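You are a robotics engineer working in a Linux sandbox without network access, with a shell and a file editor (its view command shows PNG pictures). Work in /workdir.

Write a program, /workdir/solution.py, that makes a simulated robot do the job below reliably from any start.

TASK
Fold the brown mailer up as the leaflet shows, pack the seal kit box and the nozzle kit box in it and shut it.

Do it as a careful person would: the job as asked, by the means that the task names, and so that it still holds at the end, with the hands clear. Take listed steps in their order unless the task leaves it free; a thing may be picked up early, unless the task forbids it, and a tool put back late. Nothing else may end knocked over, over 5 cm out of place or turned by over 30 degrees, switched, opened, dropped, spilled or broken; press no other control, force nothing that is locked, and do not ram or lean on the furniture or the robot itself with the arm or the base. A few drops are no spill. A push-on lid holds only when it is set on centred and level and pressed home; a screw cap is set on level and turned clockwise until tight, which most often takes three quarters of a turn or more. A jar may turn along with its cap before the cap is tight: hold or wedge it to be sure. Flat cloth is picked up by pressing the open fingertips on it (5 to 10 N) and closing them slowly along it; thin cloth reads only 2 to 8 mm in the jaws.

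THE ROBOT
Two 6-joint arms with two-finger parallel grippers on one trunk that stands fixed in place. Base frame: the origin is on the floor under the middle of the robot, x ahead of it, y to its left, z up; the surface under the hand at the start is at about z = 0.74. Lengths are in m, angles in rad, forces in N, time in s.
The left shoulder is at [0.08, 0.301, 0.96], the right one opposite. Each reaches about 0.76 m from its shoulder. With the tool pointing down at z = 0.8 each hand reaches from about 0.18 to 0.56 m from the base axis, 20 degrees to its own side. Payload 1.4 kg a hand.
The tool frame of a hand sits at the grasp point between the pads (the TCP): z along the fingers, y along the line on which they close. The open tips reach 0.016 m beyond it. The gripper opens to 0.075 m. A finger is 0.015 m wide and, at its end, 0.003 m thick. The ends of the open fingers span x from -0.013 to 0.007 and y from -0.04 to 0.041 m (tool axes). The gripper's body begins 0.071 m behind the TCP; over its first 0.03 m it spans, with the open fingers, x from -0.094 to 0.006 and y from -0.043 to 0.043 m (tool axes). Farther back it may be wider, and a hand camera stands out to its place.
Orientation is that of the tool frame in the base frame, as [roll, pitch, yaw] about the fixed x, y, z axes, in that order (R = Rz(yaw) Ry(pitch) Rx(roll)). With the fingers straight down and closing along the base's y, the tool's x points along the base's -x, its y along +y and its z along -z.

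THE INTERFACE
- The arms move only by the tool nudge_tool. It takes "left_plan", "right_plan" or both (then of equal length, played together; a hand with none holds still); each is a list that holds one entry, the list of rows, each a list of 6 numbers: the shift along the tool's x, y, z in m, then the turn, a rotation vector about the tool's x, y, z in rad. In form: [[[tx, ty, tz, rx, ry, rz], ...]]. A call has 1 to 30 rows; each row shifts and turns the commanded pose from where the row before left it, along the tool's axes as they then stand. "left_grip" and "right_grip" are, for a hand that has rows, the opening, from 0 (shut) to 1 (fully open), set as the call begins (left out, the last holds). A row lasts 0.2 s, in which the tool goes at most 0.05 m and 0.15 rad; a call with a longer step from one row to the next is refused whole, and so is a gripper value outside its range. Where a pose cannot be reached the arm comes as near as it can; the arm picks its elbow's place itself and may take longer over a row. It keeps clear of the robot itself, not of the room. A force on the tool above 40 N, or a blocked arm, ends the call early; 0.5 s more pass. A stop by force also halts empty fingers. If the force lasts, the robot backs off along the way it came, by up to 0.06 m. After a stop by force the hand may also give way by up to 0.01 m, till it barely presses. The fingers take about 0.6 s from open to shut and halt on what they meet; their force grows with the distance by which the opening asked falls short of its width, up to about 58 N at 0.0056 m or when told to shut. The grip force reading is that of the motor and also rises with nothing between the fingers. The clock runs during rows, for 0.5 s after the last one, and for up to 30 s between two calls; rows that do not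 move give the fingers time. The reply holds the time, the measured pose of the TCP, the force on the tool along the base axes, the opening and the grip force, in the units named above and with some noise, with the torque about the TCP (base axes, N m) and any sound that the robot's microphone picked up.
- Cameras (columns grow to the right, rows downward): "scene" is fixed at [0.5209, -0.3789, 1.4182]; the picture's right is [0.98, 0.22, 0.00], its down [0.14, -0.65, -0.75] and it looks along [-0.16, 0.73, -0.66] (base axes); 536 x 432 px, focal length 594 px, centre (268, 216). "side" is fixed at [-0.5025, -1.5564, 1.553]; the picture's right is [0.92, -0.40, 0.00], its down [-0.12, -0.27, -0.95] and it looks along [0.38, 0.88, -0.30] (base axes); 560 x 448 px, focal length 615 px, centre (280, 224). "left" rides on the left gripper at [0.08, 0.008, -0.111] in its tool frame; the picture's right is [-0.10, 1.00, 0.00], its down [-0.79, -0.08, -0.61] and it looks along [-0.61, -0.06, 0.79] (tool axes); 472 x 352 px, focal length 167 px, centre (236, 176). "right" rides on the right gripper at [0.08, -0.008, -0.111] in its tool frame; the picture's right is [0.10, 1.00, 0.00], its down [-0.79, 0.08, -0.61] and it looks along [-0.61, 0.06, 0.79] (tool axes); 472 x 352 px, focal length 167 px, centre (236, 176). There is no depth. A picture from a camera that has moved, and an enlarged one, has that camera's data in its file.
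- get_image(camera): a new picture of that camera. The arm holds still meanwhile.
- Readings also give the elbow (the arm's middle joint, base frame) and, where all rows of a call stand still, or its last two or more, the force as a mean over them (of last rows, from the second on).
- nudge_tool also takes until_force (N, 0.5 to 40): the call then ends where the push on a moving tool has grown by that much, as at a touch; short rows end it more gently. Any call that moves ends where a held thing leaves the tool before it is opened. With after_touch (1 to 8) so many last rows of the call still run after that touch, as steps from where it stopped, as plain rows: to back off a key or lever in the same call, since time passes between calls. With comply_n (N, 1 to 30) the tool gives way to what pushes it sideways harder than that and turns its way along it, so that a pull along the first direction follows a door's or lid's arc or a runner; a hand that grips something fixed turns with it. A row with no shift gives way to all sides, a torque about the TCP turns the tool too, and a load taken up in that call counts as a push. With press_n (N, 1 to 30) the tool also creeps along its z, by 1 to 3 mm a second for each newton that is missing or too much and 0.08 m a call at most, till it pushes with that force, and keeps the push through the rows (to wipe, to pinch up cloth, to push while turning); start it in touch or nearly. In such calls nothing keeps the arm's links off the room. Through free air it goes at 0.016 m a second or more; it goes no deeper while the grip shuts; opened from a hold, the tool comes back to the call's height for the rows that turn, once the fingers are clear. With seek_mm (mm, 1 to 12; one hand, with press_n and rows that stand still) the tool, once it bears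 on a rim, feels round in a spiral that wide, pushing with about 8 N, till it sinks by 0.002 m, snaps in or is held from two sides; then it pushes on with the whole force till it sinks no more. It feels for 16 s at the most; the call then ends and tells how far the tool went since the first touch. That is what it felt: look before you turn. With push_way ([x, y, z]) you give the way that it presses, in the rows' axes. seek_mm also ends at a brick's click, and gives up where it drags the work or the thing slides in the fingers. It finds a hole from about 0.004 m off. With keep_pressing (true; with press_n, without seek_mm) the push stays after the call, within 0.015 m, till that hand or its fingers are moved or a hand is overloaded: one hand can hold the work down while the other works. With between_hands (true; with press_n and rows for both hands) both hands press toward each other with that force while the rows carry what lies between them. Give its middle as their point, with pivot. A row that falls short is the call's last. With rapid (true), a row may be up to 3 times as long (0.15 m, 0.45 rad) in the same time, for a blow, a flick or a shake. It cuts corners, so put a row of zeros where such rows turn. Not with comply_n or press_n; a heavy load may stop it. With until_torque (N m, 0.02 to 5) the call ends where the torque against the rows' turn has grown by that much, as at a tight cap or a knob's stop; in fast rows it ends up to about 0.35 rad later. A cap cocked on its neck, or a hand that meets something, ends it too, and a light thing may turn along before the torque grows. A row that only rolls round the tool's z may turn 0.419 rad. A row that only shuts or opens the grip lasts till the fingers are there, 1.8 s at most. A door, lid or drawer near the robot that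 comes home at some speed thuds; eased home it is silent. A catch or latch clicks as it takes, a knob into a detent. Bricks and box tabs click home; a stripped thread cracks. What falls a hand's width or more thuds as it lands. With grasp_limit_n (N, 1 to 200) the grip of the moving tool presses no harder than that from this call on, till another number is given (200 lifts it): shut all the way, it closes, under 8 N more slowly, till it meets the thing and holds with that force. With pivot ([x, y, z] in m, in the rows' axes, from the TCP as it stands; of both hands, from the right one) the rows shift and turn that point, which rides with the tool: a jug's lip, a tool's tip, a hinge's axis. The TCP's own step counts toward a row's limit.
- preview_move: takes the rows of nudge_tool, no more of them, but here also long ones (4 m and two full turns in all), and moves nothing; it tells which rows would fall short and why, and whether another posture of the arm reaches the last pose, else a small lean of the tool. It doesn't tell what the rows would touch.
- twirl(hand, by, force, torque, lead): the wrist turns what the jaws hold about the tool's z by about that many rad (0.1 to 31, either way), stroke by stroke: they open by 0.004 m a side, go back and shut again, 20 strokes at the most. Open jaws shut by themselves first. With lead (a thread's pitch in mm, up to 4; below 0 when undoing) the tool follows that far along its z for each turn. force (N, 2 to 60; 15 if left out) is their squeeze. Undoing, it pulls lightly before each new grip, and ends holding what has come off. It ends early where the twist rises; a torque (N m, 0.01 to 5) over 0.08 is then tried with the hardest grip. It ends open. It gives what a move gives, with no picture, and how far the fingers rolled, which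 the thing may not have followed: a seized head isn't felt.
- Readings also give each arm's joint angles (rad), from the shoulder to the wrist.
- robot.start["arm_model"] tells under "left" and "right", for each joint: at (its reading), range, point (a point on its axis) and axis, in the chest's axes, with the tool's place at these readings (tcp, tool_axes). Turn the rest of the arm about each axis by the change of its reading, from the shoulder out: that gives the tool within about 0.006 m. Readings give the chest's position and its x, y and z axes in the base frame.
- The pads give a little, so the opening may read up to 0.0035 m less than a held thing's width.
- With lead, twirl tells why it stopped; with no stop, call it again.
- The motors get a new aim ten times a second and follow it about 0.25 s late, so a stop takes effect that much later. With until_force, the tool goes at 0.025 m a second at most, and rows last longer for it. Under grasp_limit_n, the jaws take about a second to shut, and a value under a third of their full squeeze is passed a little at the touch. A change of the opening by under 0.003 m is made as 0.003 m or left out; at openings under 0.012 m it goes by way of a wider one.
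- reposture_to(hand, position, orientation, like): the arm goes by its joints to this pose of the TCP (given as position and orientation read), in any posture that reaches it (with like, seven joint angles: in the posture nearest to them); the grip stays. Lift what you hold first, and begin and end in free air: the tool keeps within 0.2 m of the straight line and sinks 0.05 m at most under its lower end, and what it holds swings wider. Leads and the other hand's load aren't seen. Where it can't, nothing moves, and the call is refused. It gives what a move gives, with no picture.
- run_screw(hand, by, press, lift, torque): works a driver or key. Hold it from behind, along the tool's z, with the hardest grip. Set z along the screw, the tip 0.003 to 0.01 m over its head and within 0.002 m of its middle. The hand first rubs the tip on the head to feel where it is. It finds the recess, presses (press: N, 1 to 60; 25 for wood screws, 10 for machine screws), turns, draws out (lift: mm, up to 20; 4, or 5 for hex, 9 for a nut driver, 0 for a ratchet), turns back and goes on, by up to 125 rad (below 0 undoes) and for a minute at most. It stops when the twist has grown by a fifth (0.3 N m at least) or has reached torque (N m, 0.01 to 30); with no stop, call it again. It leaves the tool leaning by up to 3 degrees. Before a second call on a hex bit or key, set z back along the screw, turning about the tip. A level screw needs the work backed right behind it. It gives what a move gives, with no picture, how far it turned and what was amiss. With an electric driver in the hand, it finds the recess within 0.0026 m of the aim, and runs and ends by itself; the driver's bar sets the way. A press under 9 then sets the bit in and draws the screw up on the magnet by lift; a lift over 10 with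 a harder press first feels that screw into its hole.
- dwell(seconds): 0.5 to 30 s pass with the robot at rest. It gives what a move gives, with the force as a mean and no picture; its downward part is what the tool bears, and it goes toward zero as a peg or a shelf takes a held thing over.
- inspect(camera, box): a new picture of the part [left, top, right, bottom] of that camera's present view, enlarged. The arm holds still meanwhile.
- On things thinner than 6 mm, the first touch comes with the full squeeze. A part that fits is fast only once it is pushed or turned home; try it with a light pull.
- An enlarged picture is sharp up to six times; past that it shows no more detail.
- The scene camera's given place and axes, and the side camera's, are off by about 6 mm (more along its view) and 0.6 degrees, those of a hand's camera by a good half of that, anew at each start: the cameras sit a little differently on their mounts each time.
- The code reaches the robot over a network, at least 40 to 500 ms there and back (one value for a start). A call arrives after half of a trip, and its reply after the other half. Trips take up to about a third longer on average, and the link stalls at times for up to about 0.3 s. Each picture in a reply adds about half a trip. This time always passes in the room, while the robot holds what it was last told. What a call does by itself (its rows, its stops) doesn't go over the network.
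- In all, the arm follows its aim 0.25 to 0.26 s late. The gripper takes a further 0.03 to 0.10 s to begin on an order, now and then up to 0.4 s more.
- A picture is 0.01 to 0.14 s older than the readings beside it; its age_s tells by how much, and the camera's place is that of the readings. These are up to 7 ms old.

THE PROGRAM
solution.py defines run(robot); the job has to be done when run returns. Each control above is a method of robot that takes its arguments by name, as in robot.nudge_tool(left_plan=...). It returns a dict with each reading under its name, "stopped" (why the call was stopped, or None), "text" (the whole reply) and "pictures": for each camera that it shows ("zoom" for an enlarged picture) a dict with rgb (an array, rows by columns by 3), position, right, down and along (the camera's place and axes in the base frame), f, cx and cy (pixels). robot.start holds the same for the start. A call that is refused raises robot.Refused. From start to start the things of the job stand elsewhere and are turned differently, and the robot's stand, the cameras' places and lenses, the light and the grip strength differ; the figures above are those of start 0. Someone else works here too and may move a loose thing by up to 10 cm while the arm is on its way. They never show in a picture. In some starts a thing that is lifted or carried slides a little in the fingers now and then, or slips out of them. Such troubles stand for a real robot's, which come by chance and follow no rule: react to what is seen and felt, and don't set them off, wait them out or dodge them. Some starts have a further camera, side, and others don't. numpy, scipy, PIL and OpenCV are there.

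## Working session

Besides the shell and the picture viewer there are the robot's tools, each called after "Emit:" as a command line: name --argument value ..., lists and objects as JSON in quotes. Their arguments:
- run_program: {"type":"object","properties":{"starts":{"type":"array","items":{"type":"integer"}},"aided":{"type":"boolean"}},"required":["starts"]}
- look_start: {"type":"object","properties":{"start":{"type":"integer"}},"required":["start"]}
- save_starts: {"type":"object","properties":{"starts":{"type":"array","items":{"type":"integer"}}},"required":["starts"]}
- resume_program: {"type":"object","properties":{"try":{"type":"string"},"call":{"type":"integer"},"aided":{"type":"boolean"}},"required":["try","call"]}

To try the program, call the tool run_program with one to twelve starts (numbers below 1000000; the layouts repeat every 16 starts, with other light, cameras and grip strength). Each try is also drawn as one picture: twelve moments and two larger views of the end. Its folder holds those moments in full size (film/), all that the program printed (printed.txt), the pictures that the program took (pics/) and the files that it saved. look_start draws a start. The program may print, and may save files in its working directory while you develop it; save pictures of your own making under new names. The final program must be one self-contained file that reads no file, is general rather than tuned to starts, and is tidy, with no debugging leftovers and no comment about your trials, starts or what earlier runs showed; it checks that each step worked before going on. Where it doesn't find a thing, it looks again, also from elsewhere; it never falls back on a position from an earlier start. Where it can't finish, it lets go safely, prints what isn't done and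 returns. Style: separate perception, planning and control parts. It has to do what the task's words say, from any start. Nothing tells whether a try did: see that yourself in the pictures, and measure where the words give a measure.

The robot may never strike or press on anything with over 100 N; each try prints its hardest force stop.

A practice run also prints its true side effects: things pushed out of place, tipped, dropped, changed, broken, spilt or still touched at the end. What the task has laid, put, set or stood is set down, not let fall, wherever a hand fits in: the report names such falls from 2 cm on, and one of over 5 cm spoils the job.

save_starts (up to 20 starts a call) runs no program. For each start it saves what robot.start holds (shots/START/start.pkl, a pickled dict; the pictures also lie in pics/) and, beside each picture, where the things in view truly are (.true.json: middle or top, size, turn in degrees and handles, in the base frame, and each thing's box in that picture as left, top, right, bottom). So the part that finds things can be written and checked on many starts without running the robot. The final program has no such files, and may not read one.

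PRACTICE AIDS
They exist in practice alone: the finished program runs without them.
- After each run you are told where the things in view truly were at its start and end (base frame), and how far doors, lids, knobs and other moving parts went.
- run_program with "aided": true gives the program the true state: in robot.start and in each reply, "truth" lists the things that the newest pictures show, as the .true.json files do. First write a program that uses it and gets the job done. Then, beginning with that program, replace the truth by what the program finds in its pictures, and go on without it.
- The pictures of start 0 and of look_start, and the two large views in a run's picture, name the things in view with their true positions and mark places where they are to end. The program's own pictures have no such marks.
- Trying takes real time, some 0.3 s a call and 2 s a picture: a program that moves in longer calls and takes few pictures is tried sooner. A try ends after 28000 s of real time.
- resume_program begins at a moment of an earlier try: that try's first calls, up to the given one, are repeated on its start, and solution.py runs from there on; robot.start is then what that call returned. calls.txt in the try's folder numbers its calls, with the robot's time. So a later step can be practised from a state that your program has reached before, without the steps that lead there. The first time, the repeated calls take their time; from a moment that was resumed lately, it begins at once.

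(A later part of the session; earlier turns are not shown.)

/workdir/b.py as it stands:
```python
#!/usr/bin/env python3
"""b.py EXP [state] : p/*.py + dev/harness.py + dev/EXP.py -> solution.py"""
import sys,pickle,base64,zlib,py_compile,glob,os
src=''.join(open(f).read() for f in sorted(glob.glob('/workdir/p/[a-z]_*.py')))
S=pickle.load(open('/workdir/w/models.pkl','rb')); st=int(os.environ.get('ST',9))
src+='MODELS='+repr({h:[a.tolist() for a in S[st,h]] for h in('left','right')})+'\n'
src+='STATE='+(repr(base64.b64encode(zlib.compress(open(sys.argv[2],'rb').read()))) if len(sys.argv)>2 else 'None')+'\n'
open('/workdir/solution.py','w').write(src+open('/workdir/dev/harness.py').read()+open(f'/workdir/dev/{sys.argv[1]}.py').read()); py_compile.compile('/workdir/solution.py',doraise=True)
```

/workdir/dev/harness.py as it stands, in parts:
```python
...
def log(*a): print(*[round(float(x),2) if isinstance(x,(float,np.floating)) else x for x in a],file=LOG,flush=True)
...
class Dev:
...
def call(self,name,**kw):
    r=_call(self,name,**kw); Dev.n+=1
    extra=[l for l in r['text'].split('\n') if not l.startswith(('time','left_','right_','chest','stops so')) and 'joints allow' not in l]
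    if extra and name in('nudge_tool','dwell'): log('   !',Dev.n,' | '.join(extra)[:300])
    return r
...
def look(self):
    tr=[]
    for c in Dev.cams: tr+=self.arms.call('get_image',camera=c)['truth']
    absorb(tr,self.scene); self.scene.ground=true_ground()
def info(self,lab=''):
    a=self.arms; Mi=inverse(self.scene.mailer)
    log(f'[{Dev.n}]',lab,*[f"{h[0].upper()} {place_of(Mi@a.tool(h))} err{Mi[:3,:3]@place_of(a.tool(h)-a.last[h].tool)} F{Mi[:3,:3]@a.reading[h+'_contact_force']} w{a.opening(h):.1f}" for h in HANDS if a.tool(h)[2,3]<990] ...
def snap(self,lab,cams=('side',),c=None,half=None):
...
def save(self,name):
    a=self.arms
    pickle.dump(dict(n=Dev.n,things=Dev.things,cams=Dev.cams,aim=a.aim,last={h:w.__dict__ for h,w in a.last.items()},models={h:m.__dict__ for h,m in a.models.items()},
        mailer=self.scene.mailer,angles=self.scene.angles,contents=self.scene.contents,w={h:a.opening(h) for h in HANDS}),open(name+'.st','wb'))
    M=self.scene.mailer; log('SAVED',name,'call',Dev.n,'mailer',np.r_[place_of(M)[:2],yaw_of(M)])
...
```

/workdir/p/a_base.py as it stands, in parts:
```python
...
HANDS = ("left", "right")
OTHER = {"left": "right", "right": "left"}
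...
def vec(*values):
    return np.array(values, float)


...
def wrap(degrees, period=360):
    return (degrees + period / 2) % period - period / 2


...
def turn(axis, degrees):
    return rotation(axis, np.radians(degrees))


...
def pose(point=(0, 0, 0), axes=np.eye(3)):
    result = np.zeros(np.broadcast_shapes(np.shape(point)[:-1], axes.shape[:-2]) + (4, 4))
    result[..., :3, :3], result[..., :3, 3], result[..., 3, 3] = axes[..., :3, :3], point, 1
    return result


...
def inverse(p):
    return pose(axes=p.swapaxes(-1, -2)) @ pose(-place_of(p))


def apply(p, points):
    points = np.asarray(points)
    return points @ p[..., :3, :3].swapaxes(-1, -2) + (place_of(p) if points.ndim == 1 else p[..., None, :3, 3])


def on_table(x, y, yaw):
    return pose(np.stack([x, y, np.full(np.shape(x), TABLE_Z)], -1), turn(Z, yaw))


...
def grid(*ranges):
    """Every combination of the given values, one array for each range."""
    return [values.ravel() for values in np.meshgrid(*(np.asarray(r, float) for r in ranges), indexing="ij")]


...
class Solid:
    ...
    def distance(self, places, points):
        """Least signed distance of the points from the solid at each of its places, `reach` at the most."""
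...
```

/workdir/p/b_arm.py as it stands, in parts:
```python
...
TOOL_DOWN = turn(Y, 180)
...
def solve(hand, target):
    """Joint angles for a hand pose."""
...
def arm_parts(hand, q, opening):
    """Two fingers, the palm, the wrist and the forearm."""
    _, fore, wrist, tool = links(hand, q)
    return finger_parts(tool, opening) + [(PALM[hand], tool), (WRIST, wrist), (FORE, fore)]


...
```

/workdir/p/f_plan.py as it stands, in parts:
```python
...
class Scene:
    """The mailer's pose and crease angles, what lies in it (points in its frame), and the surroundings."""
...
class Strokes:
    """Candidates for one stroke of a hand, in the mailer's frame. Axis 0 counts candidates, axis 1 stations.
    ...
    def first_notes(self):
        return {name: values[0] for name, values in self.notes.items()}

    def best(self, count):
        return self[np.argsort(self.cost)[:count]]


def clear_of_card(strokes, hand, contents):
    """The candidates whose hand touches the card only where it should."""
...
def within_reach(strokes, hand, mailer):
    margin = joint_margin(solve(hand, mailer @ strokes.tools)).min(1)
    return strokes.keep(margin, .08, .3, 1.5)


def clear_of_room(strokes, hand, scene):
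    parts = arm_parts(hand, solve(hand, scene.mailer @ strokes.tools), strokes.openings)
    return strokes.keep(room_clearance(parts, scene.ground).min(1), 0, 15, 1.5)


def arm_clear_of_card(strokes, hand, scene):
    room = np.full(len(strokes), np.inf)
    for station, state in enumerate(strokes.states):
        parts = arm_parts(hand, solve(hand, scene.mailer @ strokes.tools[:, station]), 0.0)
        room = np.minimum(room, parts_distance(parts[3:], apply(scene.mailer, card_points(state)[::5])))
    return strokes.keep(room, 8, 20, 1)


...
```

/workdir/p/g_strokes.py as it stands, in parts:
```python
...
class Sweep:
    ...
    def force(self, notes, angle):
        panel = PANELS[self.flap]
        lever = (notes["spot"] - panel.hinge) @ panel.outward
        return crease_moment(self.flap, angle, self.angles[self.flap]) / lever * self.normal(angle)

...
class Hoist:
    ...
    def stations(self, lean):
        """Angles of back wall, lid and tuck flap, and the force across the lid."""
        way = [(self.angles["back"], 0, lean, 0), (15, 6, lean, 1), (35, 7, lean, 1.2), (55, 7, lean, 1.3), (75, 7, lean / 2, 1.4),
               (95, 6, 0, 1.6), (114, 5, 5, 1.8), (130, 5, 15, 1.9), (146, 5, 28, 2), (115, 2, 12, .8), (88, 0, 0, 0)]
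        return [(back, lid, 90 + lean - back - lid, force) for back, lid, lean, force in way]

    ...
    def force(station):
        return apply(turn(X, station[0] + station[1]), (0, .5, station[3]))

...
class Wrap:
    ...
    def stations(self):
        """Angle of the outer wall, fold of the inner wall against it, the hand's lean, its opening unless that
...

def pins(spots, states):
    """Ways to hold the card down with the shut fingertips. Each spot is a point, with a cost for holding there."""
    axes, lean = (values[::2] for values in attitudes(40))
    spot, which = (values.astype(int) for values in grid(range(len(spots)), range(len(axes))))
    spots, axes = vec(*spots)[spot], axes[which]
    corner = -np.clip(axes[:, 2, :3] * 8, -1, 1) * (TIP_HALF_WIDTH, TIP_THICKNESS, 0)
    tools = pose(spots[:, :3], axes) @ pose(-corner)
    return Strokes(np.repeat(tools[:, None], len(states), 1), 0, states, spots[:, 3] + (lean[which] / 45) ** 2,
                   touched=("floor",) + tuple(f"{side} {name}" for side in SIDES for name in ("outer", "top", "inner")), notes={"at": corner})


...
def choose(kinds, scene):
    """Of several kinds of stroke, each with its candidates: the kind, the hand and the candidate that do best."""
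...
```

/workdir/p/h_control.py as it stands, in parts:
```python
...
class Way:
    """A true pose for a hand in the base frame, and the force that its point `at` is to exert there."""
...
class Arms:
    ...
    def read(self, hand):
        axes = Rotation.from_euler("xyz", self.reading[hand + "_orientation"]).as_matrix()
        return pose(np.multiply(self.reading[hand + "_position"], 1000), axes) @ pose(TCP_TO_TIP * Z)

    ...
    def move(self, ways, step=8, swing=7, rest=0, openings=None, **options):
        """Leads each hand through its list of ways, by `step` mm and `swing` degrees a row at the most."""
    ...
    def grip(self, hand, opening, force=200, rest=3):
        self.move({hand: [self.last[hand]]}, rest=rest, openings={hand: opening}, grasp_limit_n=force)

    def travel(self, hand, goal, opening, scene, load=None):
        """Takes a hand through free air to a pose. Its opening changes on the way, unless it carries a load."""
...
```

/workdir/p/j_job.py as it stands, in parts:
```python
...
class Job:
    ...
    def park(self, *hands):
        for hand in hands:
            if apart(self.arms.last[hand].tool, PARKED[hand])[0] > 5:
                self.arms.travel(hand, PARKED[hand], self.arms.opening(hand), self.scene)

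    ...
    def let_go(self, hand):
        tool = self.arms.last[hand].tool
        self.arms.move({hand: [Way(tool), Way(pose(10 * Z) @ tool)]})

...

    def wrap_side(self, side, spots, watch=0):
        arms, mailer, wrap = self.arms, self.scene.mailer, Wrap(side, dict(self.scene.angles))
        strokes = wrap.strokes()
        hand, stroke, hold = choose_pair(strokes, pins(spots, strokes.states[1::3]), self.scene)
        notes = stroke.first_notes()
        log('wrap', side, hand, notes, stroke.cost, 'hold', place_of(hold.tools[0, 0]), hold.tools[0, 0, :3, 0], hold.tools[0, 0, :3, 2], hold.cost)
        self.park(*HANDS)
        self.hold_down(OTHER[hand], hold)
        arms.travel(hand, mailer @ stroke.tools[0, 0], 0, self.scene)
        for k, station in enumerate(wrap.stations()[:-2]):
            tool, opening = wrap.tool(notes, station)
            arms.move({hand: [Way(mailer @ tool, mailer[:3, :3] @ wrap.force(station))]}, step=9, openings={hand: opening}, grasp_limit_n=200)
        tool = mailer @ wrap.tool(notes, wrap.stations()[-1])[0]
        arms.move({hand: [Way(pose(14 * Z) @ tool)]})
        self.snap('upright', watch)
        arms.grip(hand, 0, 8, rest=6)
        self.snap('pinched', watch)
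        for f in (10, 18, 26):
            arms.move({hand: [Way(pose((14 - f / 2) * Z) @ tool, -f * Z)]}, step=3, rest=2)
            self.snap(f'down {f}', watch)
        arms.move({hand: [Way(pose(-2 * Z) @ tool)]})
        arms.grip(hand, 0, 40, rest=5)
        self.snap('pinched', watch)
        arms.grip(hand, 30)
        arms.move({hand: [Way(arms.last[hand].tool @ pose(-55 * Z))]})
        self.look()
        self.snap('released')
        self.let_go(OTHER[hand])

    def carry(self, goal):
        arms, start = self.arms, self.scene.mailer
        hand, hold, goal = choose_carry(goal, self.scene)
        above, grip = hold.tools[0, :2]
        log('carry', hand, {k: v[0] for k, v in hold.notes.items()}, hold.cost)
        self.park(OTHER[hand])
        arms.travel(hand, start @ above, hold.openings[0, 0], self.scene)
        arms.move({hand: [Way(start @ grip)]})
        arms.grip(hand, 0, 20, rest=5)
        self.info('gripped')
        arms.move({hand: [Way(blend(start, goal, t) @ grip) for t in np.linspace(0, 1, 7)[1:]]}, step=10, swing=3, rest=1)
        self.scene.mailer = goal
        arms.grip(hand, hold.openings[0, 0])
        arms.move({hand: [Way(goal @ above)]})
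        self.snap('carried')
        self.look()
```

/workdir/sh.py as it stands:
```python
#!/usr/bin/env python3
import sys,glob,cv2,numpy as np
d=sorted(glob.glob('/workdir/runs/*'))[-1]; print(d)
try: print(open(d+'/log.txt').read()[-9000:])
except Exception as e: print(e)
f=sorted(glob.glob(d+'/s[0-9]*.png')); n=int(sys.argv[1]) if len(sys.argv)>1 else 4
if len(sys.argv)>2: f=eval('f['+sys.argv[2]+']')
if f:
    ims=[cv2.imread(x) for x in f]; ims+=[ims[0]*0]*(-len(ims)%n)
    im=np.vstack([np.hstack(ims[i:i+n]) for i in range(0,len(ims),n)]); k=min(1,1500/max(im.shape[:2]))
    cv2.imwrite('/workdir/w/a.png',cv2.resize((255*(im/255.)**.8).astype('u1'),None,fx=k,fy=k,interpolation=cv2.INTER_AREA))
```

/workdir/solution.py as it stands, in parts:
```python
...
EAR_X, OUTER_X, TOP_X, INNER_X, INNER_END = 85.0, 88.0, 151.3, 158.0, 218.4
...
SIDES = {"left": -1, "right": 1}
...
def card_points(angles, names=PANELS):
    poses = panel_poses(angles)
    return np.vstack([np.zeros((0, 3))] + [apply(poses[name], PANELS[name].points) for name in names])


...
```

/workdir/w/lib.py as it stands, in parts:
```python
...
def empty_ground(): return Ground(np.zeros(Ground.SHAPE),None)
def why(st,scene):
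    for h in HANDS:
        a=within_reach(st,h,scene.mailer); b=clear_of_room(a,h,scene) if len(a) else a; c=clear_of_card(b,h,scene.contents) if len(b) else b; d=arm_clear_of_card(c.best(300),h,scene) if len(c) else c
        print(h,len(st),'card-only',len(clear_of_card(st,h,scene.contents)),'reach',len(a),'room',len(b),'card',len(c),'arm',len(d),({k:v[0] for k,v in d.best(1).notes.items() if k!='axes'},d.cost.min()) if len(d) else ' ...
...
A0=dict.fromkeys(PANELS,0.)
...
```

```bash
cd /workdir && python3 - <<'E'
s=open('p/g_strokes.py').read()
b=s.index('def pins(')
s=s[:b]+'''def ear_presses(side, angles):
    """Ways to stand the front and back walls upright: a fingertip comes down on each ear and draws it inward."""
    notes = dict(zip(("flip", "pitch"), grid((0, 180), range(-20, 21, 5))))
    axes = turn(Z, notes["flip"]) @ TOOL_DOWN @ turn(Y, notes["pitch"])
    upright = {**angles, "front": 90, "back": 90}
    tools = [pose((SIDES[side] * EAR_X, 0, height), axes) for height in (76, 61, 52)]
    return Strokes(np.stack(tools, 1), (58, 58, 28), [angles, angles, upright], (notes["pitch"] / 15) ** 2,
                   held=(f"{side} front ear", f"{side} back ear"), notes=notes)


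'''+s[b:]
open('p/g_strokes.py','w').write(s)
s=open('p/j_job.py').read()
b=s.index("    def wrap_side(")
s=s[:b]+'''    def stand_walls(self, side):
        arms, mailer = self.arms, self.scene.mailer
        _, hand, stroke = choose([(None, ear_presses(side, self.scene.angles))], self.scene)
        above, on, down = mailer @ stroke.tools[0]
        log('stand', hand, stroke.first_notes(), stroke.cost)
        self.park(OTHER[hand])
        arms.travel(hand, above, stroke.openings[0, 0], self.scene)
        arms.move({hand: [Way(on), Way(on, -10 * Z)]}, step=5)
        self.snap('on')
        arms.move({hand: [Way(down, -14 * Z)]}, step=5, rest=5, openings={hand: stroke.openings[0, -1]}, grasp_limit_n=200)
        self.snap('down')
        arms.move({hand: [Way(down), Way(above)]}, step=10, openings={hand: 40})
        self.scene.angles.update(front=82, back=80)
        self.snap('up')

'''+s[b:]
a=s.index("        for k, station in enumerate(wrap.stations()[:-2]):"); b=s.index("    def carry(")
s=s[:a]+'''        for first in (0, 9, 9):
            for k, station in enumerate(wrap.stations()[first:-1]):
                tool, opening = wrap.tool(notes, station)
                if first and not k:
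                    arms.move({hand: [Way(pose(25 * Z) @ mailer @ tool)]}, openings={hand: 75}); opening = 75
                arms.move({hand: [Way(mailer @ tool, mailer[:3, :3] @ wrap.force(station))]}, step=9, openings={hand: opening}, grasp_limit_n=200)
            tool = mailer @ wrap.tool(notes, wrap.stations()[-1])[0]
            arms.move({hand: [Way(pose(14 * Z) @ tool)]})
            arms.grip(hand, 0, 25, rest=6)
            self.snap('pinched', watch)
            arms.move({hand: [Way(tool, -26 * Z)]}, step=3, rest=10)
            self.snap('down', watch)
            arms.move({hand: [Way(tool)]})
            arms.grip(hand, 50)
            arms.move({hand: [Way(arms.last[hand].tool @ pose(-65 * Z))]})
            self.snap('released', watch)
        self.look()
        self.let_go(OTHER[hand])

'''+s[b:]
open('p/j_job.py','w').write(s)
E
cat > dev/e5.py <<'E'
def main(j):
    Dev.c,Dev.half=(-90,0,50),130
    j.look(); j.stand_walls('left'); j.park(*HANDS); j.look(); j.save('stood')
    j.wrap_side('left',[(x,y,3,(x+20)/150) for x in(-20,5,30,50) for y in(-38,-20,0,20)],('scene',)); j.park(*HANDS); j.snap('side',('side','scene')); j.save('left')
E
./b.py e5 runs/038_start9/ears.st && ./dry.py
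```

```text
ABORT no arm can make the stroke
took 0.17
```

Emit:
resume_program --try "runs/038_start9" --call 230 --aided true

```text
start 9: the program ran to its end; ended at 509 s after 4 calls; force stops 0; side effects: none; picture: runs/042_start9/film.png
truly, at the start (base frame, m): brown mailer middle [0.389, -0.088, 0.741], turned -99.0 degrees; seal kit box middle [0.572, 0.161, 0.75], turned -174.0 degrees; brown mailer inside top [0.393, -0.089, 0.743], turned -99.0 degrees; nozzle kit box middle [0.255, -0.316, 0.75], turned -52.0 degrees; brown mailer right wall top middle [0.365, -0.241, 0.741], turned to -0.0 degrees (shut 90.0, open 0.0); brown mailer right inner wall middle [0.36, -0.275, 0.741], turned to -0.0 degrees (shut 90.0, open 0.0); brown mailer right front ear middle [0.292, -0.182, 0.741], turned to -0.0 degrees (shut 90.0, open 0.0); brown mailer right outer wall middle [0.371, -0.207, 0.741], turned to -0.0 degrees (shut 90.0, open 0.0); brown mailer right back ear middle [0.453, -0.207, 0.741], turned to 0.0 degrees (shut 90.0, open 0.0); brown mailer front wall middle [0.308, -0.075, 0.741], turned to 0.0 degrees (shut 90.0, open 0.0); inlet valve middle [0.182, -0.37, 0.753], turned -135.0 degrees; inlet valve middle [0.224, -0.412, 0.753], turned -110.0 degrees; brown mailer back wall middle [0.471, -0.101, 0.741], turned to -0.0 degrees (shut 90.0, open 0.0); inlet valve middle [0.267, -0.455, 0.753], turned -85.0 degrees; brown mailer right lid wing middle [0.536, -0.213, 0.741], turned to 0.0 degrees (shut 90.0, open 0.0); brown mailer left front ear middle [0.325, 0.031, 0.741], turned to -0.0 degrees (shut 90.0, open 0.0)
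truly, at the end (base frame, m): brown mailer middle [0.387, -0.004, 0.741], turned -97.0 degrees; seal kit box middle [0.572, 0.161, 0.75], turned -174.0 degrees; brown mailer inside top [0.391, -0.005, 0.743], turned -97.0 degrees; nozzle kit box middle [0.255, -0.316, 0.75], turned -52.0 degrees; inlet valve middle [0.224, -0.412, 0.753], turned -110.0 degrees; inlet valve middle [0.267, -0.455, 0.753], turned -85.0 degrees; inlet valve middle [0.182, -0.37, 0.753], turned -135.0 degrees; brown mailer right inner wall middle [0.363, -0.187, 0.757], turned to 29.1 degrees (shut 90.0, open 0.0); brown mailer right lid wing middle [0.441, -0.112, 0.853], turned to -0.6 degrees (shut 90.0, open 0.0); brown mailer left inner wall middle [0.41, 0.179, 0.757], turned to 29.4 degrees (shut 90.0, open 0.0); brown mailer right wall top middle [0.367, -0.158, 0.742], turned to 0.3 degrees (shut 90.0, open 0.0); leaflet middle [0.34, -0.662, 0.873], turned -135.0 degrees; brown mailer right front ear middle [0.314, -0.103, 0.771], turned to 0.9 degrees (shut 90.0, open 0.0); brown mailer left wall top middle [0.406, 0.15, 0.742], turned to 1.2 degrees (shut 90.0, open 0.0); brown mailer left lid wing middle [0.466, 0.087, 0.853], turned to -1.4 degrees (shut 90.0, open 0.0); brown mailer left front ear middle [0.36, 0.083, 0.777], turned to 93.7 degrees (shut 90.0, open 0.0)
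truly, parts that move: brown mailer right wall top turns from 90 (shut) to 0 (open) degrees: -0 at the start, -0 to 0.3 on the way, 0.3 at the end; brown mailer right inner wall turns from 90 (shut) to 0 (open) degrees: -0 at the start, -0 to 29.1 on the way, 29.1 at the end; brown mailer right front ear turns from 90 (shut) to 0 (open) degrees: -0 at the start, -0 to 0.9 on the way, 0.9 at the end; brown mailer right outer wall turns from 90 (shut) to 0 (open) degrees: -0 at the start, -0 to -0 on the way, -0 at the end; brown mailer right back ear turns from 90 (shut) to 0 (open) degrees: 0 at the start, 0 to 0 on the way, 0 at the end; brown mailer front wall turns from 90 (shut) to 0 (open) degrees: 0 at the start, 0 to 0 on the way, 0 at the end; brown mailer back wall turns from 90 (shut) to 0 (open) degrees: -0 at the start, -0 to -0 on the way, -0 at the end; brown mailer right lid wing turns from 90 (shut) to 0 (open) degrees: 0 at the start, -0.6 to 0 on the way, -0.6 at the end
```

```bash
cd /workdir && ./sh.py 5 '0:3]+f[-2:' | cut -c1-200
```

```text
/workdir/runs/042_start9
ABORT no arm can make the stroke
[232] abort
       dM=[ 0.  0. -0.] tilt=0 ri=29 li=29 lt=1 lw=-1 lfe=94
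took 2.16
```

View /workdir/w/a.png

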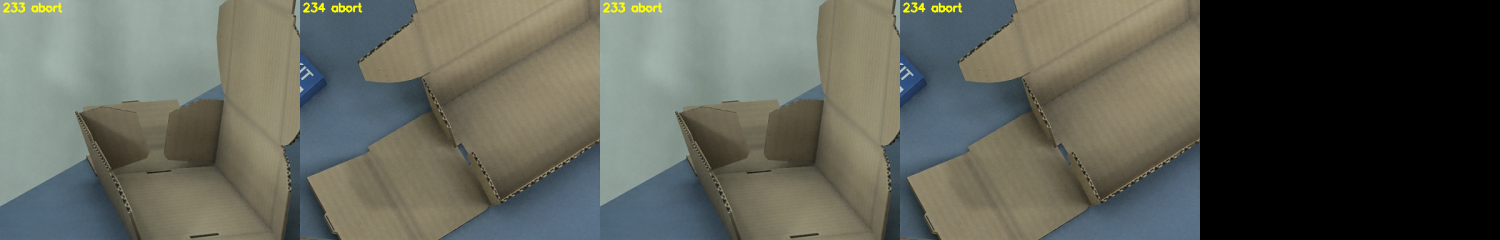

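```bash
cd /workdir && cat > w/u6.py <<'E'
exec(open('w/lib.py').read())
A={**A0,'front':74,'back':80,'left front ear':90,'left back ear':90,'left inner':30,'right inner':30}
sc=Scene(on_table(387,-4,-97),A,empty_ground())
st=ear_presses('left',A); why(st,sc)
for h in HANDS:
    q=solve(h,sc.mailer@st.tools[[4,13],2]); print(q)
    parts=arm_parts(h,q,0.); P=apply(sc.mailer,card_points(st.states[2]))
    print([s.distance(p,P) for s,p in parts])
E
python3 w/u6.py
```

```text
left 18 card-only 18 reach 15 room 15 card 15 arm 5 ({'flip': np.float64(180.0), 'pitch': np.float64(5.0)}, np.float64(1.7436058070134541))
right 18 card-only 18 reach 3 room 3 card 3 arm 3 ({'flip': np.float64(180.0), 'pitch': np.float64(-10.0)}, np.float64(2.247206024274914))
[[ 0.67  0.73  1.53  0.89  1.57 -1.02]
 [ 0.47  0.6   1.75  0.79  1.57  1.92]]
[array([6., 6.], dtype=float32), array([6., 6.], dtype=float32), array([9. , 7.5], dtype=float32), array([-13.21,  16.49], dtype=float32), array([60., 60.], dtype=float32)]
[[ 0.79  0.92  1.17  1.05  1.57  2.49]
 [ 0.89  1.4   0.24  1.5   1.57 -0.56]]
[array([6.  , 4.34], dtype=float32), array([6., 5.], dtype=float32), array([ 9. , 17.5], dtype=float32), array([ 2.34, 45.  ], dtype=float32), array([55.59, 60.  ], dtype=float32)]
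```

```bash
cd /workdir && sed -i 's/grid((0, 180), range(-20, 21, 5))/grid((0, 180), range(-25, 26, 5))/' p/g_strokes.py && cat > dev/dbg.py <<'E'
def why(st,scene):
    for h in HANDS:
        a=within_reach(st,h,scene.mailer); b=clear_of_room(a,h,scene) if len(a) else a; c=clear_of_card(b,h,scene.contents) if len(b) else b; d=arm_clear_of_card(c.best(300),h,scene) if len(c) else c
        log(h,len(st),'card-only',len(clear_of_card(st,h,scene.contents)),'reach',len(a),'room',len(b),'card',len(c),'arm',len(d))
def main(j):
    log(j.scene.angles); why(ear_presses('left',j.scene.angles),j.scene)
E
./b.py dbg runs/038_start9/ears.st && ./dry.py
```

```text
{'floor': 0.0, 'front': 74.1, 'back': 92.7, 'lid': 4.0, 'tuck': 1.3, 'left front ear': 93.7, 'left back ear': 87.5, 'left wing': -1.4, 'left outer': -0.0, 'left top': 1.2, 'left inner': 29.4, 'right front ear': 0.9, 'right back ear': 10.3, 'right wing': -0.7, 'right outer': -0.0, 'right top': 0.3, 'right inner': 29.1}
left 22 card-only 0 reach 18 room 18 card 0 arm 0
right 22 card-only 0 reach 4 room 4 card 0 arm 0
took 0.18
```

```bash
cd /workdir && python3 - <<'E'
s=open('dev/harness.py').read()
s=s.replace("""    for c in Dev.cams: tr+=self.arms.call('get_image',camera=c)['truth']
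""","""    for c in Dev.cams: tr+=self.arms.call('get_image',camera=c)['truth']
    T,f,W,H=Dev.cams['scene']; d=apply(inverse(T)@self.scene.mailer,vec(0,30,50)); u=vec(W,H)/2+f*d[:2]/d[2]; hw=f*150/d[2]
    tr+=self.arms.call('inspect',camera='scene',box=[int(max(0,u[0]-hw)),int(max(0,u[1]-hw*.8)),int(min(W,u[0]+hw)),int(min(H,u[1]+hw*.8))])['truth']
""")
open('dev/harness.py','w').write(s)
E
sed -i 's/j.look(); j.stand_walls/j.scene.angles.update(back=80,lid=0,tuck=0); j.look(); j.stand_walls/' dev/e5.py; ./b.py e5 runs/038_start9/ears.st && ./dry.py
```

```text
stand left {'flip': 180.0, 'pitch': 10.0} [1.3]
SAVED stood call 247 mailer [387.   -4.3 -97.2]
   options left 9 [0.5] 259
   options right 0 [] 0
wrap left left {'y': -12.0, 'flip': -1.0, 'pitch': -20.0} [0.5] hold [ 48.  -32.2   4.8] [-0.  -1.  -0.2] [-0.3  0.2 -0.9] [1.]
SAVED left call 318 mailer [387.   -4.3 -97.2]
took 4.87
```

Emit:
resume_program --try "runs/038_start9" --call 230 --aided true

```text
start 9: the program ran to its end; ended at 595 s after 61 calls; force stops 0; side effects: spares mailer left inner is still touched; picture: runs/043_start9/film.png
truly, at the start (base frame, m): brown mailer middle [0.389, -0.088, 0.741], turned -99.0 degrees; seal kit box middle [0.572, 0.161, 0.75], turned -174.0 degrees; brown mailer inside top [0.393, -0.089, 0.743], turned -99.0 degrees; nozzle kit box middle [0.255, -0.316, 0.75], turned -52.0 degrees; brown mailer right wall top middle [0.365, -0.241, 0.741], turned to -0.0 degrees (shut 90.0, open 0.0); brown mailer right inner wall middle [0.36, -0.275, 0.741], turned to -0.0 degrees (shut 90.0, open 0.0); brown mailer right front ear middle [0.292, -0.182, 0.741], turned to -0.0 degrees (shut 90.0, open 0.0); brown mailer right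 outer wall middle [0.371, -0.207, 0.741], turned to -0.0 degrees (shut 90.0, open 0.0); brown mailer right back ear middle [0.453, -0.207, 0.741], turned to 0.0 degrees (shut 90.0, open 0.0); brown mailer front wall middle [0.308, -0.075, 0.741], turned to 0.0 degrees (shut 90.0, open 0.0); inlet valve middle [0.182, -0.37, 0.753], turned -135.0 degrees; inlet valve middle [0.224, -0.412, 0.753], turned -110.0 degrees; brown mailer back wall middle [0.471, -0.101, 0.741], turned to -0.0 degrees (shut 90.0, open 0.0); inlet valve middle [0.267, -0.455, 0.753], turned -85.0 degrees; brown mailer right lid wing middle [0.536, -0.213, 0.741], turned to 0.0 degrees (shut 90.0, open 0.0); brown mailer left front ear middle [0.325, 0.031, 0.741], turned to -0.0 degrees (shut 90.0, open 0.0)
truly, at the end (base frame, m): brown mailer middle [0.396, -0.011, 0.741], turned -100.0 degrees; seal kit box middle [0.572, 0.161, 0.75], turned -174.0 degrees; brown mailer inside top [0.399, -0.012, 0.743], turned -100.0 degrees; nozzle kit box middle [0.255, -0.316, 0.75], turned -52.0 degrees; brown mailer left inner wall middle [0.409, 0.065, 0.805], turned to 78.3 degrees (shut 90.0, open 0.0); brown mailer left wall top middle [0.414, 0.097, 0.804], turned to 36.5 degrees (shut 90.0, open 0.0); brown mailer left front ear middle [0.376, 0.072, 0.774], turned to 104.3 degrees (shut 90.0, open 0.0); brown mailer front wall middle [0.341, -0.002, 0.772], turned to 82.1 degrees (shut 90.0, open 0.0); brown mailer right front ear middle [0.323, -0.108, 0.771], turned to 0.9 degrees (shut 90.0, open 0.0); brown mailer left outer wall middle [0.413, 0.087, 0.771], turned to 69.3 degrees (shut 90.0, open 0.0); brown mailer left back ear middle [0.444, 0.067, 0.775], turned to 87.0 degrees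 (shut 90.0, open 0.0); brown mailer right outer wall middle [0.375, -0.13, 0.742], turned to 0.6 degrees (shut 90.0, open 0.0); brown mailer left lid wing middle [0.48, 0.075, 0.853], turned to -1.3 degrees (shut 90.0, open 0.0); brown mailer back wall middle [0.451, -0.021, 0.773], turned to 80.7 degrees (shut 90.0, open 0.0); brown mailer right back ear middle [0.429, -0.126, 0.772], turned to 10.2 degrees (shut 90.0, open 0.0); brown mailer lid middle [0.463, -0.023, 0.853], turned to 1.6 degrees (shut 90.0, open 0.0)
truly, parts that move: brown mailer right wall top turns from 90 (shut) to 0 (open) degrees: -0 at the start, -0 to 0.3 on the way, 0.3 at the end; brown mailer right inner wall turns from 90 (shut) to 0 (open) degrees: -0 at the start, -0 to 29.1 on the way, 29.1 at the end; brown mailer right front ear turns from 90 (shut) to 0 (open) degrees: -0 at the start, -0 to 0.9 on the way, 0.9 at the end; brown mailer right outer wall turns from 90 (shut) to 0 (open) degrees: -0 at the start, -0 to 0.8 on the way, 0.6 at the end; brown mailer right back ear turns from 90 (shut) to 0 (open) degrees: 0 at the start, 0 to 10.3 on the way, 10.2 at the end; brown mailer front wall turns from 90 (shut) to 0 (open) degrees: 0 at the start, 0 to 90 on the way, 82.1 at the end; brown mailer back wall turns from 90 (shut) to 0 (open) degrees: -0 at the start, -0 to 92.7 on the way, 80.7 at the end; brown mailer right lid wing turns from 90 (shut) to 0 (open) degrees: 0 at the start, -0.6 to 0 on the way, -0.6 at the end
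```

```bash
cd /workdir && ./sh.py 5 '0:3]+f[-2:' | cut -c1-200
```

```text
/workdir/runs/043_start9
stand left {'flip': 180.0, 'pitch': 10.0} [1.3]
[237] on L [-89.7  -2.   57.6] err[-4.7 -2.  -3.4] F[ 1.  -1.6  8.6] w57.4
       dM=[0.3 0.  0. ] tilt=0 lbe=87 lfe=94 lw=-1 lt=1 li=29 back=82 front=74 lid=3 tuck=-1 rbe=10
[239] down L [-94.4  -8.1  43.5] err[-9.4 -8.1 -8.5] F[-0.1 -1.3 11.2] w27.4
       dM=[ 0.4  2.7 -0.1] tilt=0 lfe=90 lbe=83 lw=-1 lt=1 li=29 front=81 back=93 lid=4 tuck=-1
[241] up L [-85.7  -0.8  72.9] err[-0.7 -0.8 -3.1] F[ 0.2 -0.8 -0.6] w40.4
       dM=[ 4.1  6.6 -0.7] tilt=0 lfe=91 lbe=85 lw=-1 lt=1 li=29 front=81 lid=4 back=81 tuck=-1
SAVED stood call 247 mailer [393.1  -9.  -98. ]
   options left 9 [0.5] 259
   options right 0 [] 0
wrap left left {'y': -12.0, 'flip': -1.0, 'pitch': -20.0} [0.5] hold [ 48.  -32.2   4.8] [-0.  -1.  -0.2] [-0.3  0.2 -0.9] [1.]
   ! 268 stopped in row 1 (left hand): the held thing left the tool; the commanded pose is now the measured one
[271] pinched L [-82.7  -9.   38.8] err[1.9 3.  0. ] F[-0.9 -1.9  1.4] w9.7 R [ 52.2 -29.8   2.5] err[ 4.2  2.4 -2.3] F[ 0.8 -0.4 14.5] w0.0
       dM=[ 1.8  2.2 -1.9] tilt=0 lt=52 lfe=90 li=124 lo=90 lbe=90 front=80 rbe=10 back=80 lw=-1
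[273] down L [-84.8 -15.8  30. ] err[-0.2 -3.8  5.2] F[-1.5 -1.  26.5] w8.5 R [ 52.1 -29.6   2.5] err[ 4.2  2.6 -2.4] F[ 0.3 -0.1 14.6] w0.0
       dM=[ 1.8  2.3 -1.8] tilt=0 lt=60 lfe=90 li=119 lo=90 lbe=90 front=80 rbe=10 back=80 lw=-1
[277] released L [-84.6 -34.9  83.9] err[ 0.  -0.6 -2. ] F[-0.6 -1.9 -0.6] w50.3 R [ 52.1 -29.7   2.6] err[ 4.2  2.5 -2.3] F[ 0.9 -0.6 15.9] w0.0
       dM=[ 1.8  2.2 -1.7] tilt=0 li=73 front=80 lfe=86 lt=33 lo=52 lbe=84 rbe=10 back=80 lw=-1
[287] pinched L [-63.5  -4.3  64. ] err[21.2  7.7 25.2] F[ 0.9 -3.6 11.3] w0.0 R [ 52.1 -29.3   2.5] err[ 4.1  2.9 -2.4] F[ 1.3 -0.9 14.8] w0.0
       dM=[ 1.7  2.5 -2. ] tilt=0 li=76 lt=39 lfe=138 front=88 lo=75 lbe=87 lw=-1 rbe=10 back=81
   ! 289 stopped in row 10 (left hand): the arm was blocked (hand on something outside); the commanded pose is now the measured one
ABORT a move ended early: stopped in row 10 (left hand): the arm was blocked (hand on something outside); the commanded pose is now the measured one
[289] abort L [-57.4  -2.9  66.6] err[0. 0. 0.] F[-0.1 -1.2  0.9] w0.0 R [ 45.6 -27.1   6.3] err[0. 0. 0.] F[-0.1 -0.3  0.5] w0.0
       dM=[ 2.   2.8 -2.1] tilt=0 li=78 lt=36 lfe=104 front=82 lo=69 lbe=87 lw=-1 back=81 rbe=10 lid=2
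took 78.53
```

View /workdir/w/a.png

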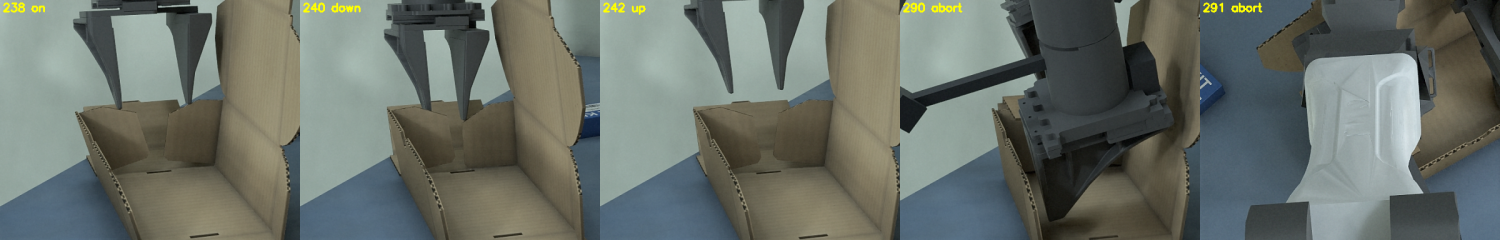

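```bash
cd /workdir && python3 - <<'E'
s=open('p/j_job.py').read()
a=s.index("        for first in (0, 9, 9):"); b=s.index("    def carry(")
s=s[:a]+'''        for k, station in enumerate(wrap.stations()[:-1]):
            tool, opening = wrap.tool(notes, station)
            arms.move({hand: [Way(mailer @ tool, mailer[:3, :3] @ wrap.force(station))]}, step=9, openings={hand: opening}, grasp_limit_n=200)
        s = SIDES[side]
        def seat(height, y=18, pitch=-42):
            return mailer @ pose((s * 84.7, y, height), turn(Z, 90 * s * notes["flip"]) @ TOOL_DOWN @ turn(Y, pitch))
        arms.move({hand: [Way(seat(30, 0, -33)), Way(seat(24))]}, openings={hand: 17})
        self.snap('pitched', ('scene','side'))
        arms.move({hand: [Way(seat(14))]}, openings={hand: 12}, rest=2)
        self.snap('low', ('scene',))
        for f in (8, 16, 24):
            arms.move({hand: [Way(seat(8), -f * Z, vec(6, 0, -87))]}, step=3, rest=3)
            self.snap(f'down {f}', watch)
        arms.grip(hand, 0, 25, rest=6)
        self.snap('pinched', ('scene','side'))
        arms.move({hand: [Way(seat(8))]})
        arms.grip(hand, 25)
        arms.move({hand: [Way(seat(80, -10))]})
        self.snap('released', watch)
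        self.look()
        self.let_go(OTHER[hand])

'''+s[b:]
open('p/j_job.py','w').write(s)
E
cat > dev/e5.py <<'E'
def main(j):
    Dev.c,Dev.half=(-90,0,50),130
    j.look()
    j.wrap_side('left',[(x,y,3,(x+20)/150) for x in(30,50) for y in(-38,-20,0,20)],('scene',)); j.park(*HANDS); j.snap('side',('side','scene')); j.save('left')
E
./b.py e5 runs/043_start9/stood.st && ./dry.py
```

```text
   options left 9 [0.5] 250
   options right 0 [] 0
wrap left left {'y': -12.0, 'flip': -1.0, 'pitch': -20.0} [0.5] hold [ 48.  -32.2   4.8] [-0.  -1.  -0.2] [-0.3  0.2 -0.9] [1.]
SAVED left call 299 mailer [393.1  -9.  -98. ]
took 3.03
```

Emit:
resume_program --try "runs/043_start9" --call 247 --aided true

```text
start 9: the program ran to its end; ended at 599 s after 54 calls; force stops 0; side effects: none; picture: runs/044_start9/film.png
truly, at the start (base frame, m): brown mailer middle [0.389, -0.088, 0.741], turned -99.0 degrees; seal kit box middle [0.572, 0.161, 0.75], turned -174.0 degrees; brown mailer inside top [0.393, -0.089, 0.743], turned -99.0 degrees; nozzle kit box middle [0.255, -0.316, 0.75], turned -52.0 degrees; brown mailer right wall top middle [0.365, -0.241, 0.741], turned to -0.0 degrees (shut 90.0, open 0.0); brown mailer right inner wall middle [0.36, -0.275, 0.741], turned to -0.0 degrees (shut 90.0, open 0.0); brown mailer right front ear middle [0.292, -0.182, 0.741], turned to -0.0 degrees (shut 90.0, open 0.0); brown mailer right outer wall middle [0.371, -0.207, 0.741], turned to -0.0 degrees (shut 90.0, open 0.0); brown mailer right back ear middle [0.453, -0.207, 0.741], turned to 0.0 degrees (shut 90.0, open 0.0); brown mailer front wall middle [0.308, -0.075, 0.741], turned to 0.0 degrees (shut 90.0, open 0.0); inlet valve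 middle [0.182, -0.37, 0.753], turned -135.0 degrees; inlet valve middle [0.224, -0.412, 0.753], turned -110.0 degrees; brown mailer back wall middle [0.471, -0.101, 0.741], turned to -0.0 degrees (shut 90.0, open 0.0); inlet valve middle [0.267, -0.455, 0.753], turned -85.0 degrees; brown mailer right lid wing middle [0.536, -0.213, 0.741], turned to 0.0 degrees (shut 90.0, open 0.0); brown mailer left front ear middle [0.325, 0.031, 0.741], turned to -0.0 degrees (shut 90.0, open 0.0)
truly, at the end (base frame, m): brown mailer middle [0.399, -0.013, 0.741], turned -101.0 degrees; seal kit box middle [0.572, 0.161, 0.75], turned -174.0 degrees; brown mailer inside top [0.403, -0.014, 0.743], turned -101.0 degrees; nozzle kit box middle [0.255, -0.316, 0.75], turned -52.0 degrees; inlet valve middle [0.224, -0.412, 0.753], turned -110.0 degrees; inlet valve middle [0.182, -0.37, 0.753], turned -135.0 degrees; inlet valve middle [0.267, -0.455, 0.753], turned -85.0 degrees; brown mailer right inner wall middle [0.363, -0.195, 0.757], turned to 29.1 degrees (shut 90.0, open 0.0); brown mailer right lid wing middle [0.447, -0.125, 0.853], turned to -0.6 degrees (shut 90.0, open 0.0); brown mailer right wall top middle [0.369, -0.165, 0.742], turned to 0.3 degrees (shut 90.0, open 0.0); brown mailer right front ear middle [0.323, -0.108, 0.771], turned to 0.9 degrees (shut 90.0, open 0.0); leaflet middle [0.34, -0.662, 0.873], turned -135.0 degrees; brown mailer left wall top middle [0.423, 0.112, 0.794], turned to 33.6 degrees (shut 90.0, open 0.0); brown mailer right back ear middle [0.43, -0.129, 0.772], turned to 10.2 degrees (shut 90.0, open 0.0); brown mailer right outer wall middle [0.376, -0.131, 0.742], turned to 0.2 degrees (shut 90.0, open 0.0); brown mailer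 left inner wall middle [0.418, 0.085, 0.809], turned to 72.1 degrees (shut 90.0, open 0.0)
truly, parts that move: brown mailer right wall top turns from 90 (shut) to 0 (open) degrees: -0 at the start, -0 to 0.3 on the way, 0.3 at the end; brown mailer right inner wall turns from 90 (shut) to 0 (open) degrees: -0 at the start, -0 to 29.1 on the way, 29.1 at the end; brown mailer right front ear turns from 90 (shut) to 0 (open) degrees: -0 at the start, -0 to 0.9 on the way, 0.9 at the end; brown mailer right outer wall turns from 90 (shut) to 0 (open) degrees: -0 at the start, -0 to 0.3 on the way, 0.2 at the end; brown mailer right back ear turns from 90 (shut) to 0 (open) degrees: 0 at the start, 0 to 10.3 on the way, 10.2 at the end; brown mailer front wall turns from 90 (shut) to 0 (open) degrees: 0 at the start, 0 to 80.7 on the way, 80.1 at the end; brown mailer back wall turns from 90 (shut) to 0 (open) degrees: -0 at the start, -0 to 92.7 on the way, 79.7 at the end; brown mailer right lid wing turns from 90 (shut) to 0 (open) degrees: 0 at the start, -0.6 to 0 on the way, -0.6 at the end
```

```bash
cd /workdir && ./sh.py 4 | cut -c1-200
```

```text
/workdir/runs/044_start9
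   options left 9 [0.5] 250
   options right 0 [] 0
wrap left left {'y': -12.0, 'flip': -1.0, 'pitch': -20.0} [0.5] hold [ 48.  -32.2   4.8] [-0.  -1.  -0.2] [-0.3  0.2 -0.9] [1.]
   ! 272 stopped in row 4 (left hand): the held thing left the tool; the commanded pose is now the measured one
[273] pitched L [-78.4  10.7  26.7] err[ 6.3 -7.3  2.7] F[ 1.  -2.8  3.1] w17.1 R [ 53.5 -27.3   2.4] err[ 5.6  4.9 -2.5] F[ 0.5 -0.3 16.1] w0.0
       dM=[ 2.9  5.7 -3.7] tilt=0 li=123 lo=90 lfe=90 lt=45 lbe=90 front=80 rbe=10 back=80 lw=-1
[276] low L [-80.7  14.7  21. ] err[ 4.  -3.3  7. ] F[-0.6 -2.8  4.4] w12.6 R [ 53.5 -27.3   2.4] err[ 5.6  4.9 -2.5] F[ 1.4 -0.2 15.9] w0.0
       dM=[ 2.9  5.7 -3.7] tilt=0 lo=90 li=121 lfe=90 lt=54 lbe=90 front=80 rbe=10 back=80 lw=-1
   ! 278 stopped in row 6 (left hand): the held thing left the tool; the commanded pose is now the measured one
[279] down 8 L [-81.6  13.4   5.9] err[ 3.1 -4.6 -2.1] F[ 0.7 -0.   6. ] w12.2 R [ 53.  -27.    2.5] err[ 5.   5.2 -2.4] F[ 0.8  0.9 12.2] w0.0
       dM=[ 3.5  6.9 -3.5] tilt=0 lo=90 li=120 lfe=90 lbe=90 lt=57 front=80 rbe=10 back=80 lw=-1
[281] down 16 L [-82.1  12.2   4.7] err[ 2.6 -5.8 -3.3] F[ 0.5 -2.6 15. ] w12.3 R [ 53.  -26.7   2.5] err[ 5.1  5.4 -2.3] F[-0.4  1.  13.9] w0.0
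       dM=[ 3.5  6.9 -3.5] tilt=0 lo=90 li=120 lfe=90 lbe=90 lt=58 front=80 rbe=10 back=80 lw=-1
[283] down 24 L [-82.5  11.3   3.6] err[ 2.2 -6.7 -4.4] F[ 0.4 -2.3 17.9] w12.4 R [ 53.  -26.6   2.4] err[ 5.1  5.5 -2.4] F[-1.3  0.6 12.7] w0.0
       dM=[ 3.5  6.9 -3.5] tilt=0 lo=90 li=119 lfe=90 lbe=90 lt=58 front=80 rbe=10 back=80 lw=-1
[285] pinched L [-83.5  11.1   3.3] err[ 1.2 -6.9 -4.7] F[ 1.2 -1.8 18.3] w9.2 R [ 53.  -26.6   2.4] err[ 5.1  5.5 -2.4] F[-1.1  0.8 14.4] w0.0
       dM=[ 3.5  6.9 -3.6] tilt=0 lo=90 li=120 lfe=90 lbe=90 lt=60 front=80 rbe=10 back=80 lw=-1
[290] released L [-87.7  -8.1  77.3] err[-3.   1.9 -2.7] F[ 0.1  2.7 -1. ] w24.9 R [ 53.  -26.9   2.5] err[ 5.1  5.3 -2.3] F[-0.2  0.5 15.1] w0.0
       dM=[ 3.3  6.8 -3.5] tilt=0 li=74 lt=34 lfe=87 front=80 lo=60 lbe=87 rbe=10 lw=-1 back=80
[299] side
       dM=[ 0.9 -2.2  1.3] tilt=0 ri=29 lt=34 rbe=10 li=72
SAVED left call 301 mailer [ 399.4  -13.2 -101.5]
took 65.82
```

View /workdir/w/a.png

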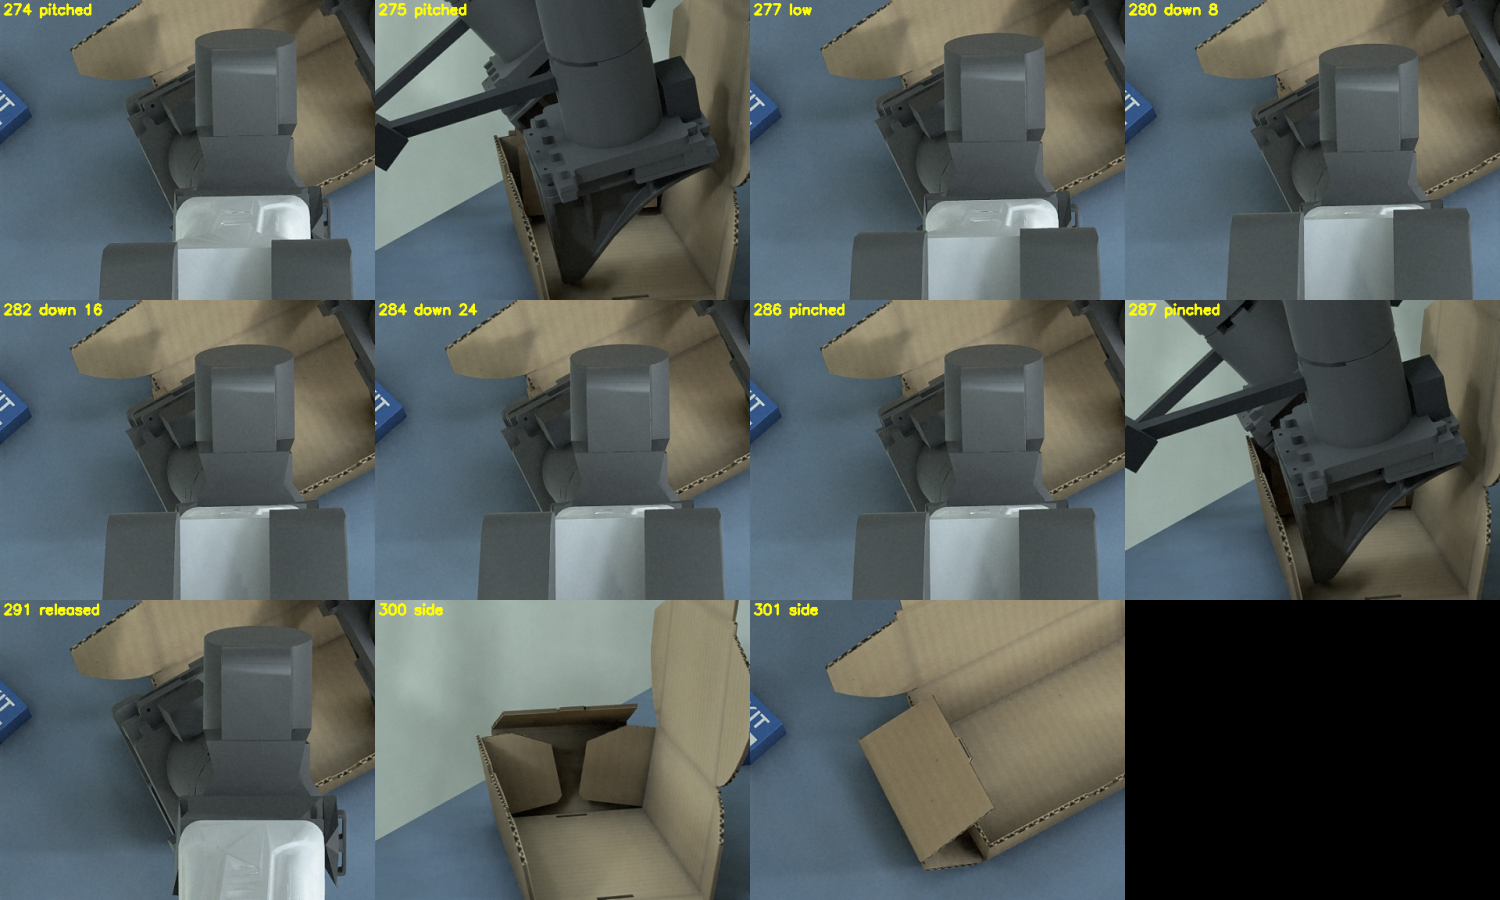

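```bash
cd /workdir && python3 - <<'E'
import cv2,glob,numpy as np
f=sorted(glob.glob('runs/043_start9/pics/*zoom*.png')); print([x.split('/')[-1] for x in f])
g=sorted(glob.glob('runs/044_start9/pics/*zoom*.png')); print([x.split('/')[-1] for x in g])
a=cv2.imread(f[1]); b=cv2.imread(g[2]); print(a.shape,b.shape)
ims=[cv2.resize(x,(750,600)) for x in (a,b)]
cv2.imwrite('w/a.png',(255*(np.hstack(ims)/255.)**.55).astype('u1'))
E
```

```text
['279_zoom.png', '282_zoom.png', '287_zoom.png', '289_zoom.png', '291_zoom.png', '296_zoom.png', '322_zoom.png', '324_zoom.png', '328_zoom.png', '339_zoom.png', '341_zoom.png', '342_zoom.png']
['297_zoom.png', '300_zoom.png', '325_zoom.png', '326_zoom.png', '328_zoom.png', '331_zoom.png', '333_zoom.png', '335_zoom.png', '337_zoom.png', '338_zoom.png', '342_zoom.png', '345_zoom.png', '351_zoom.png', '352_zoom.png']
(432, 536, 3) (432, 536, 3)
```

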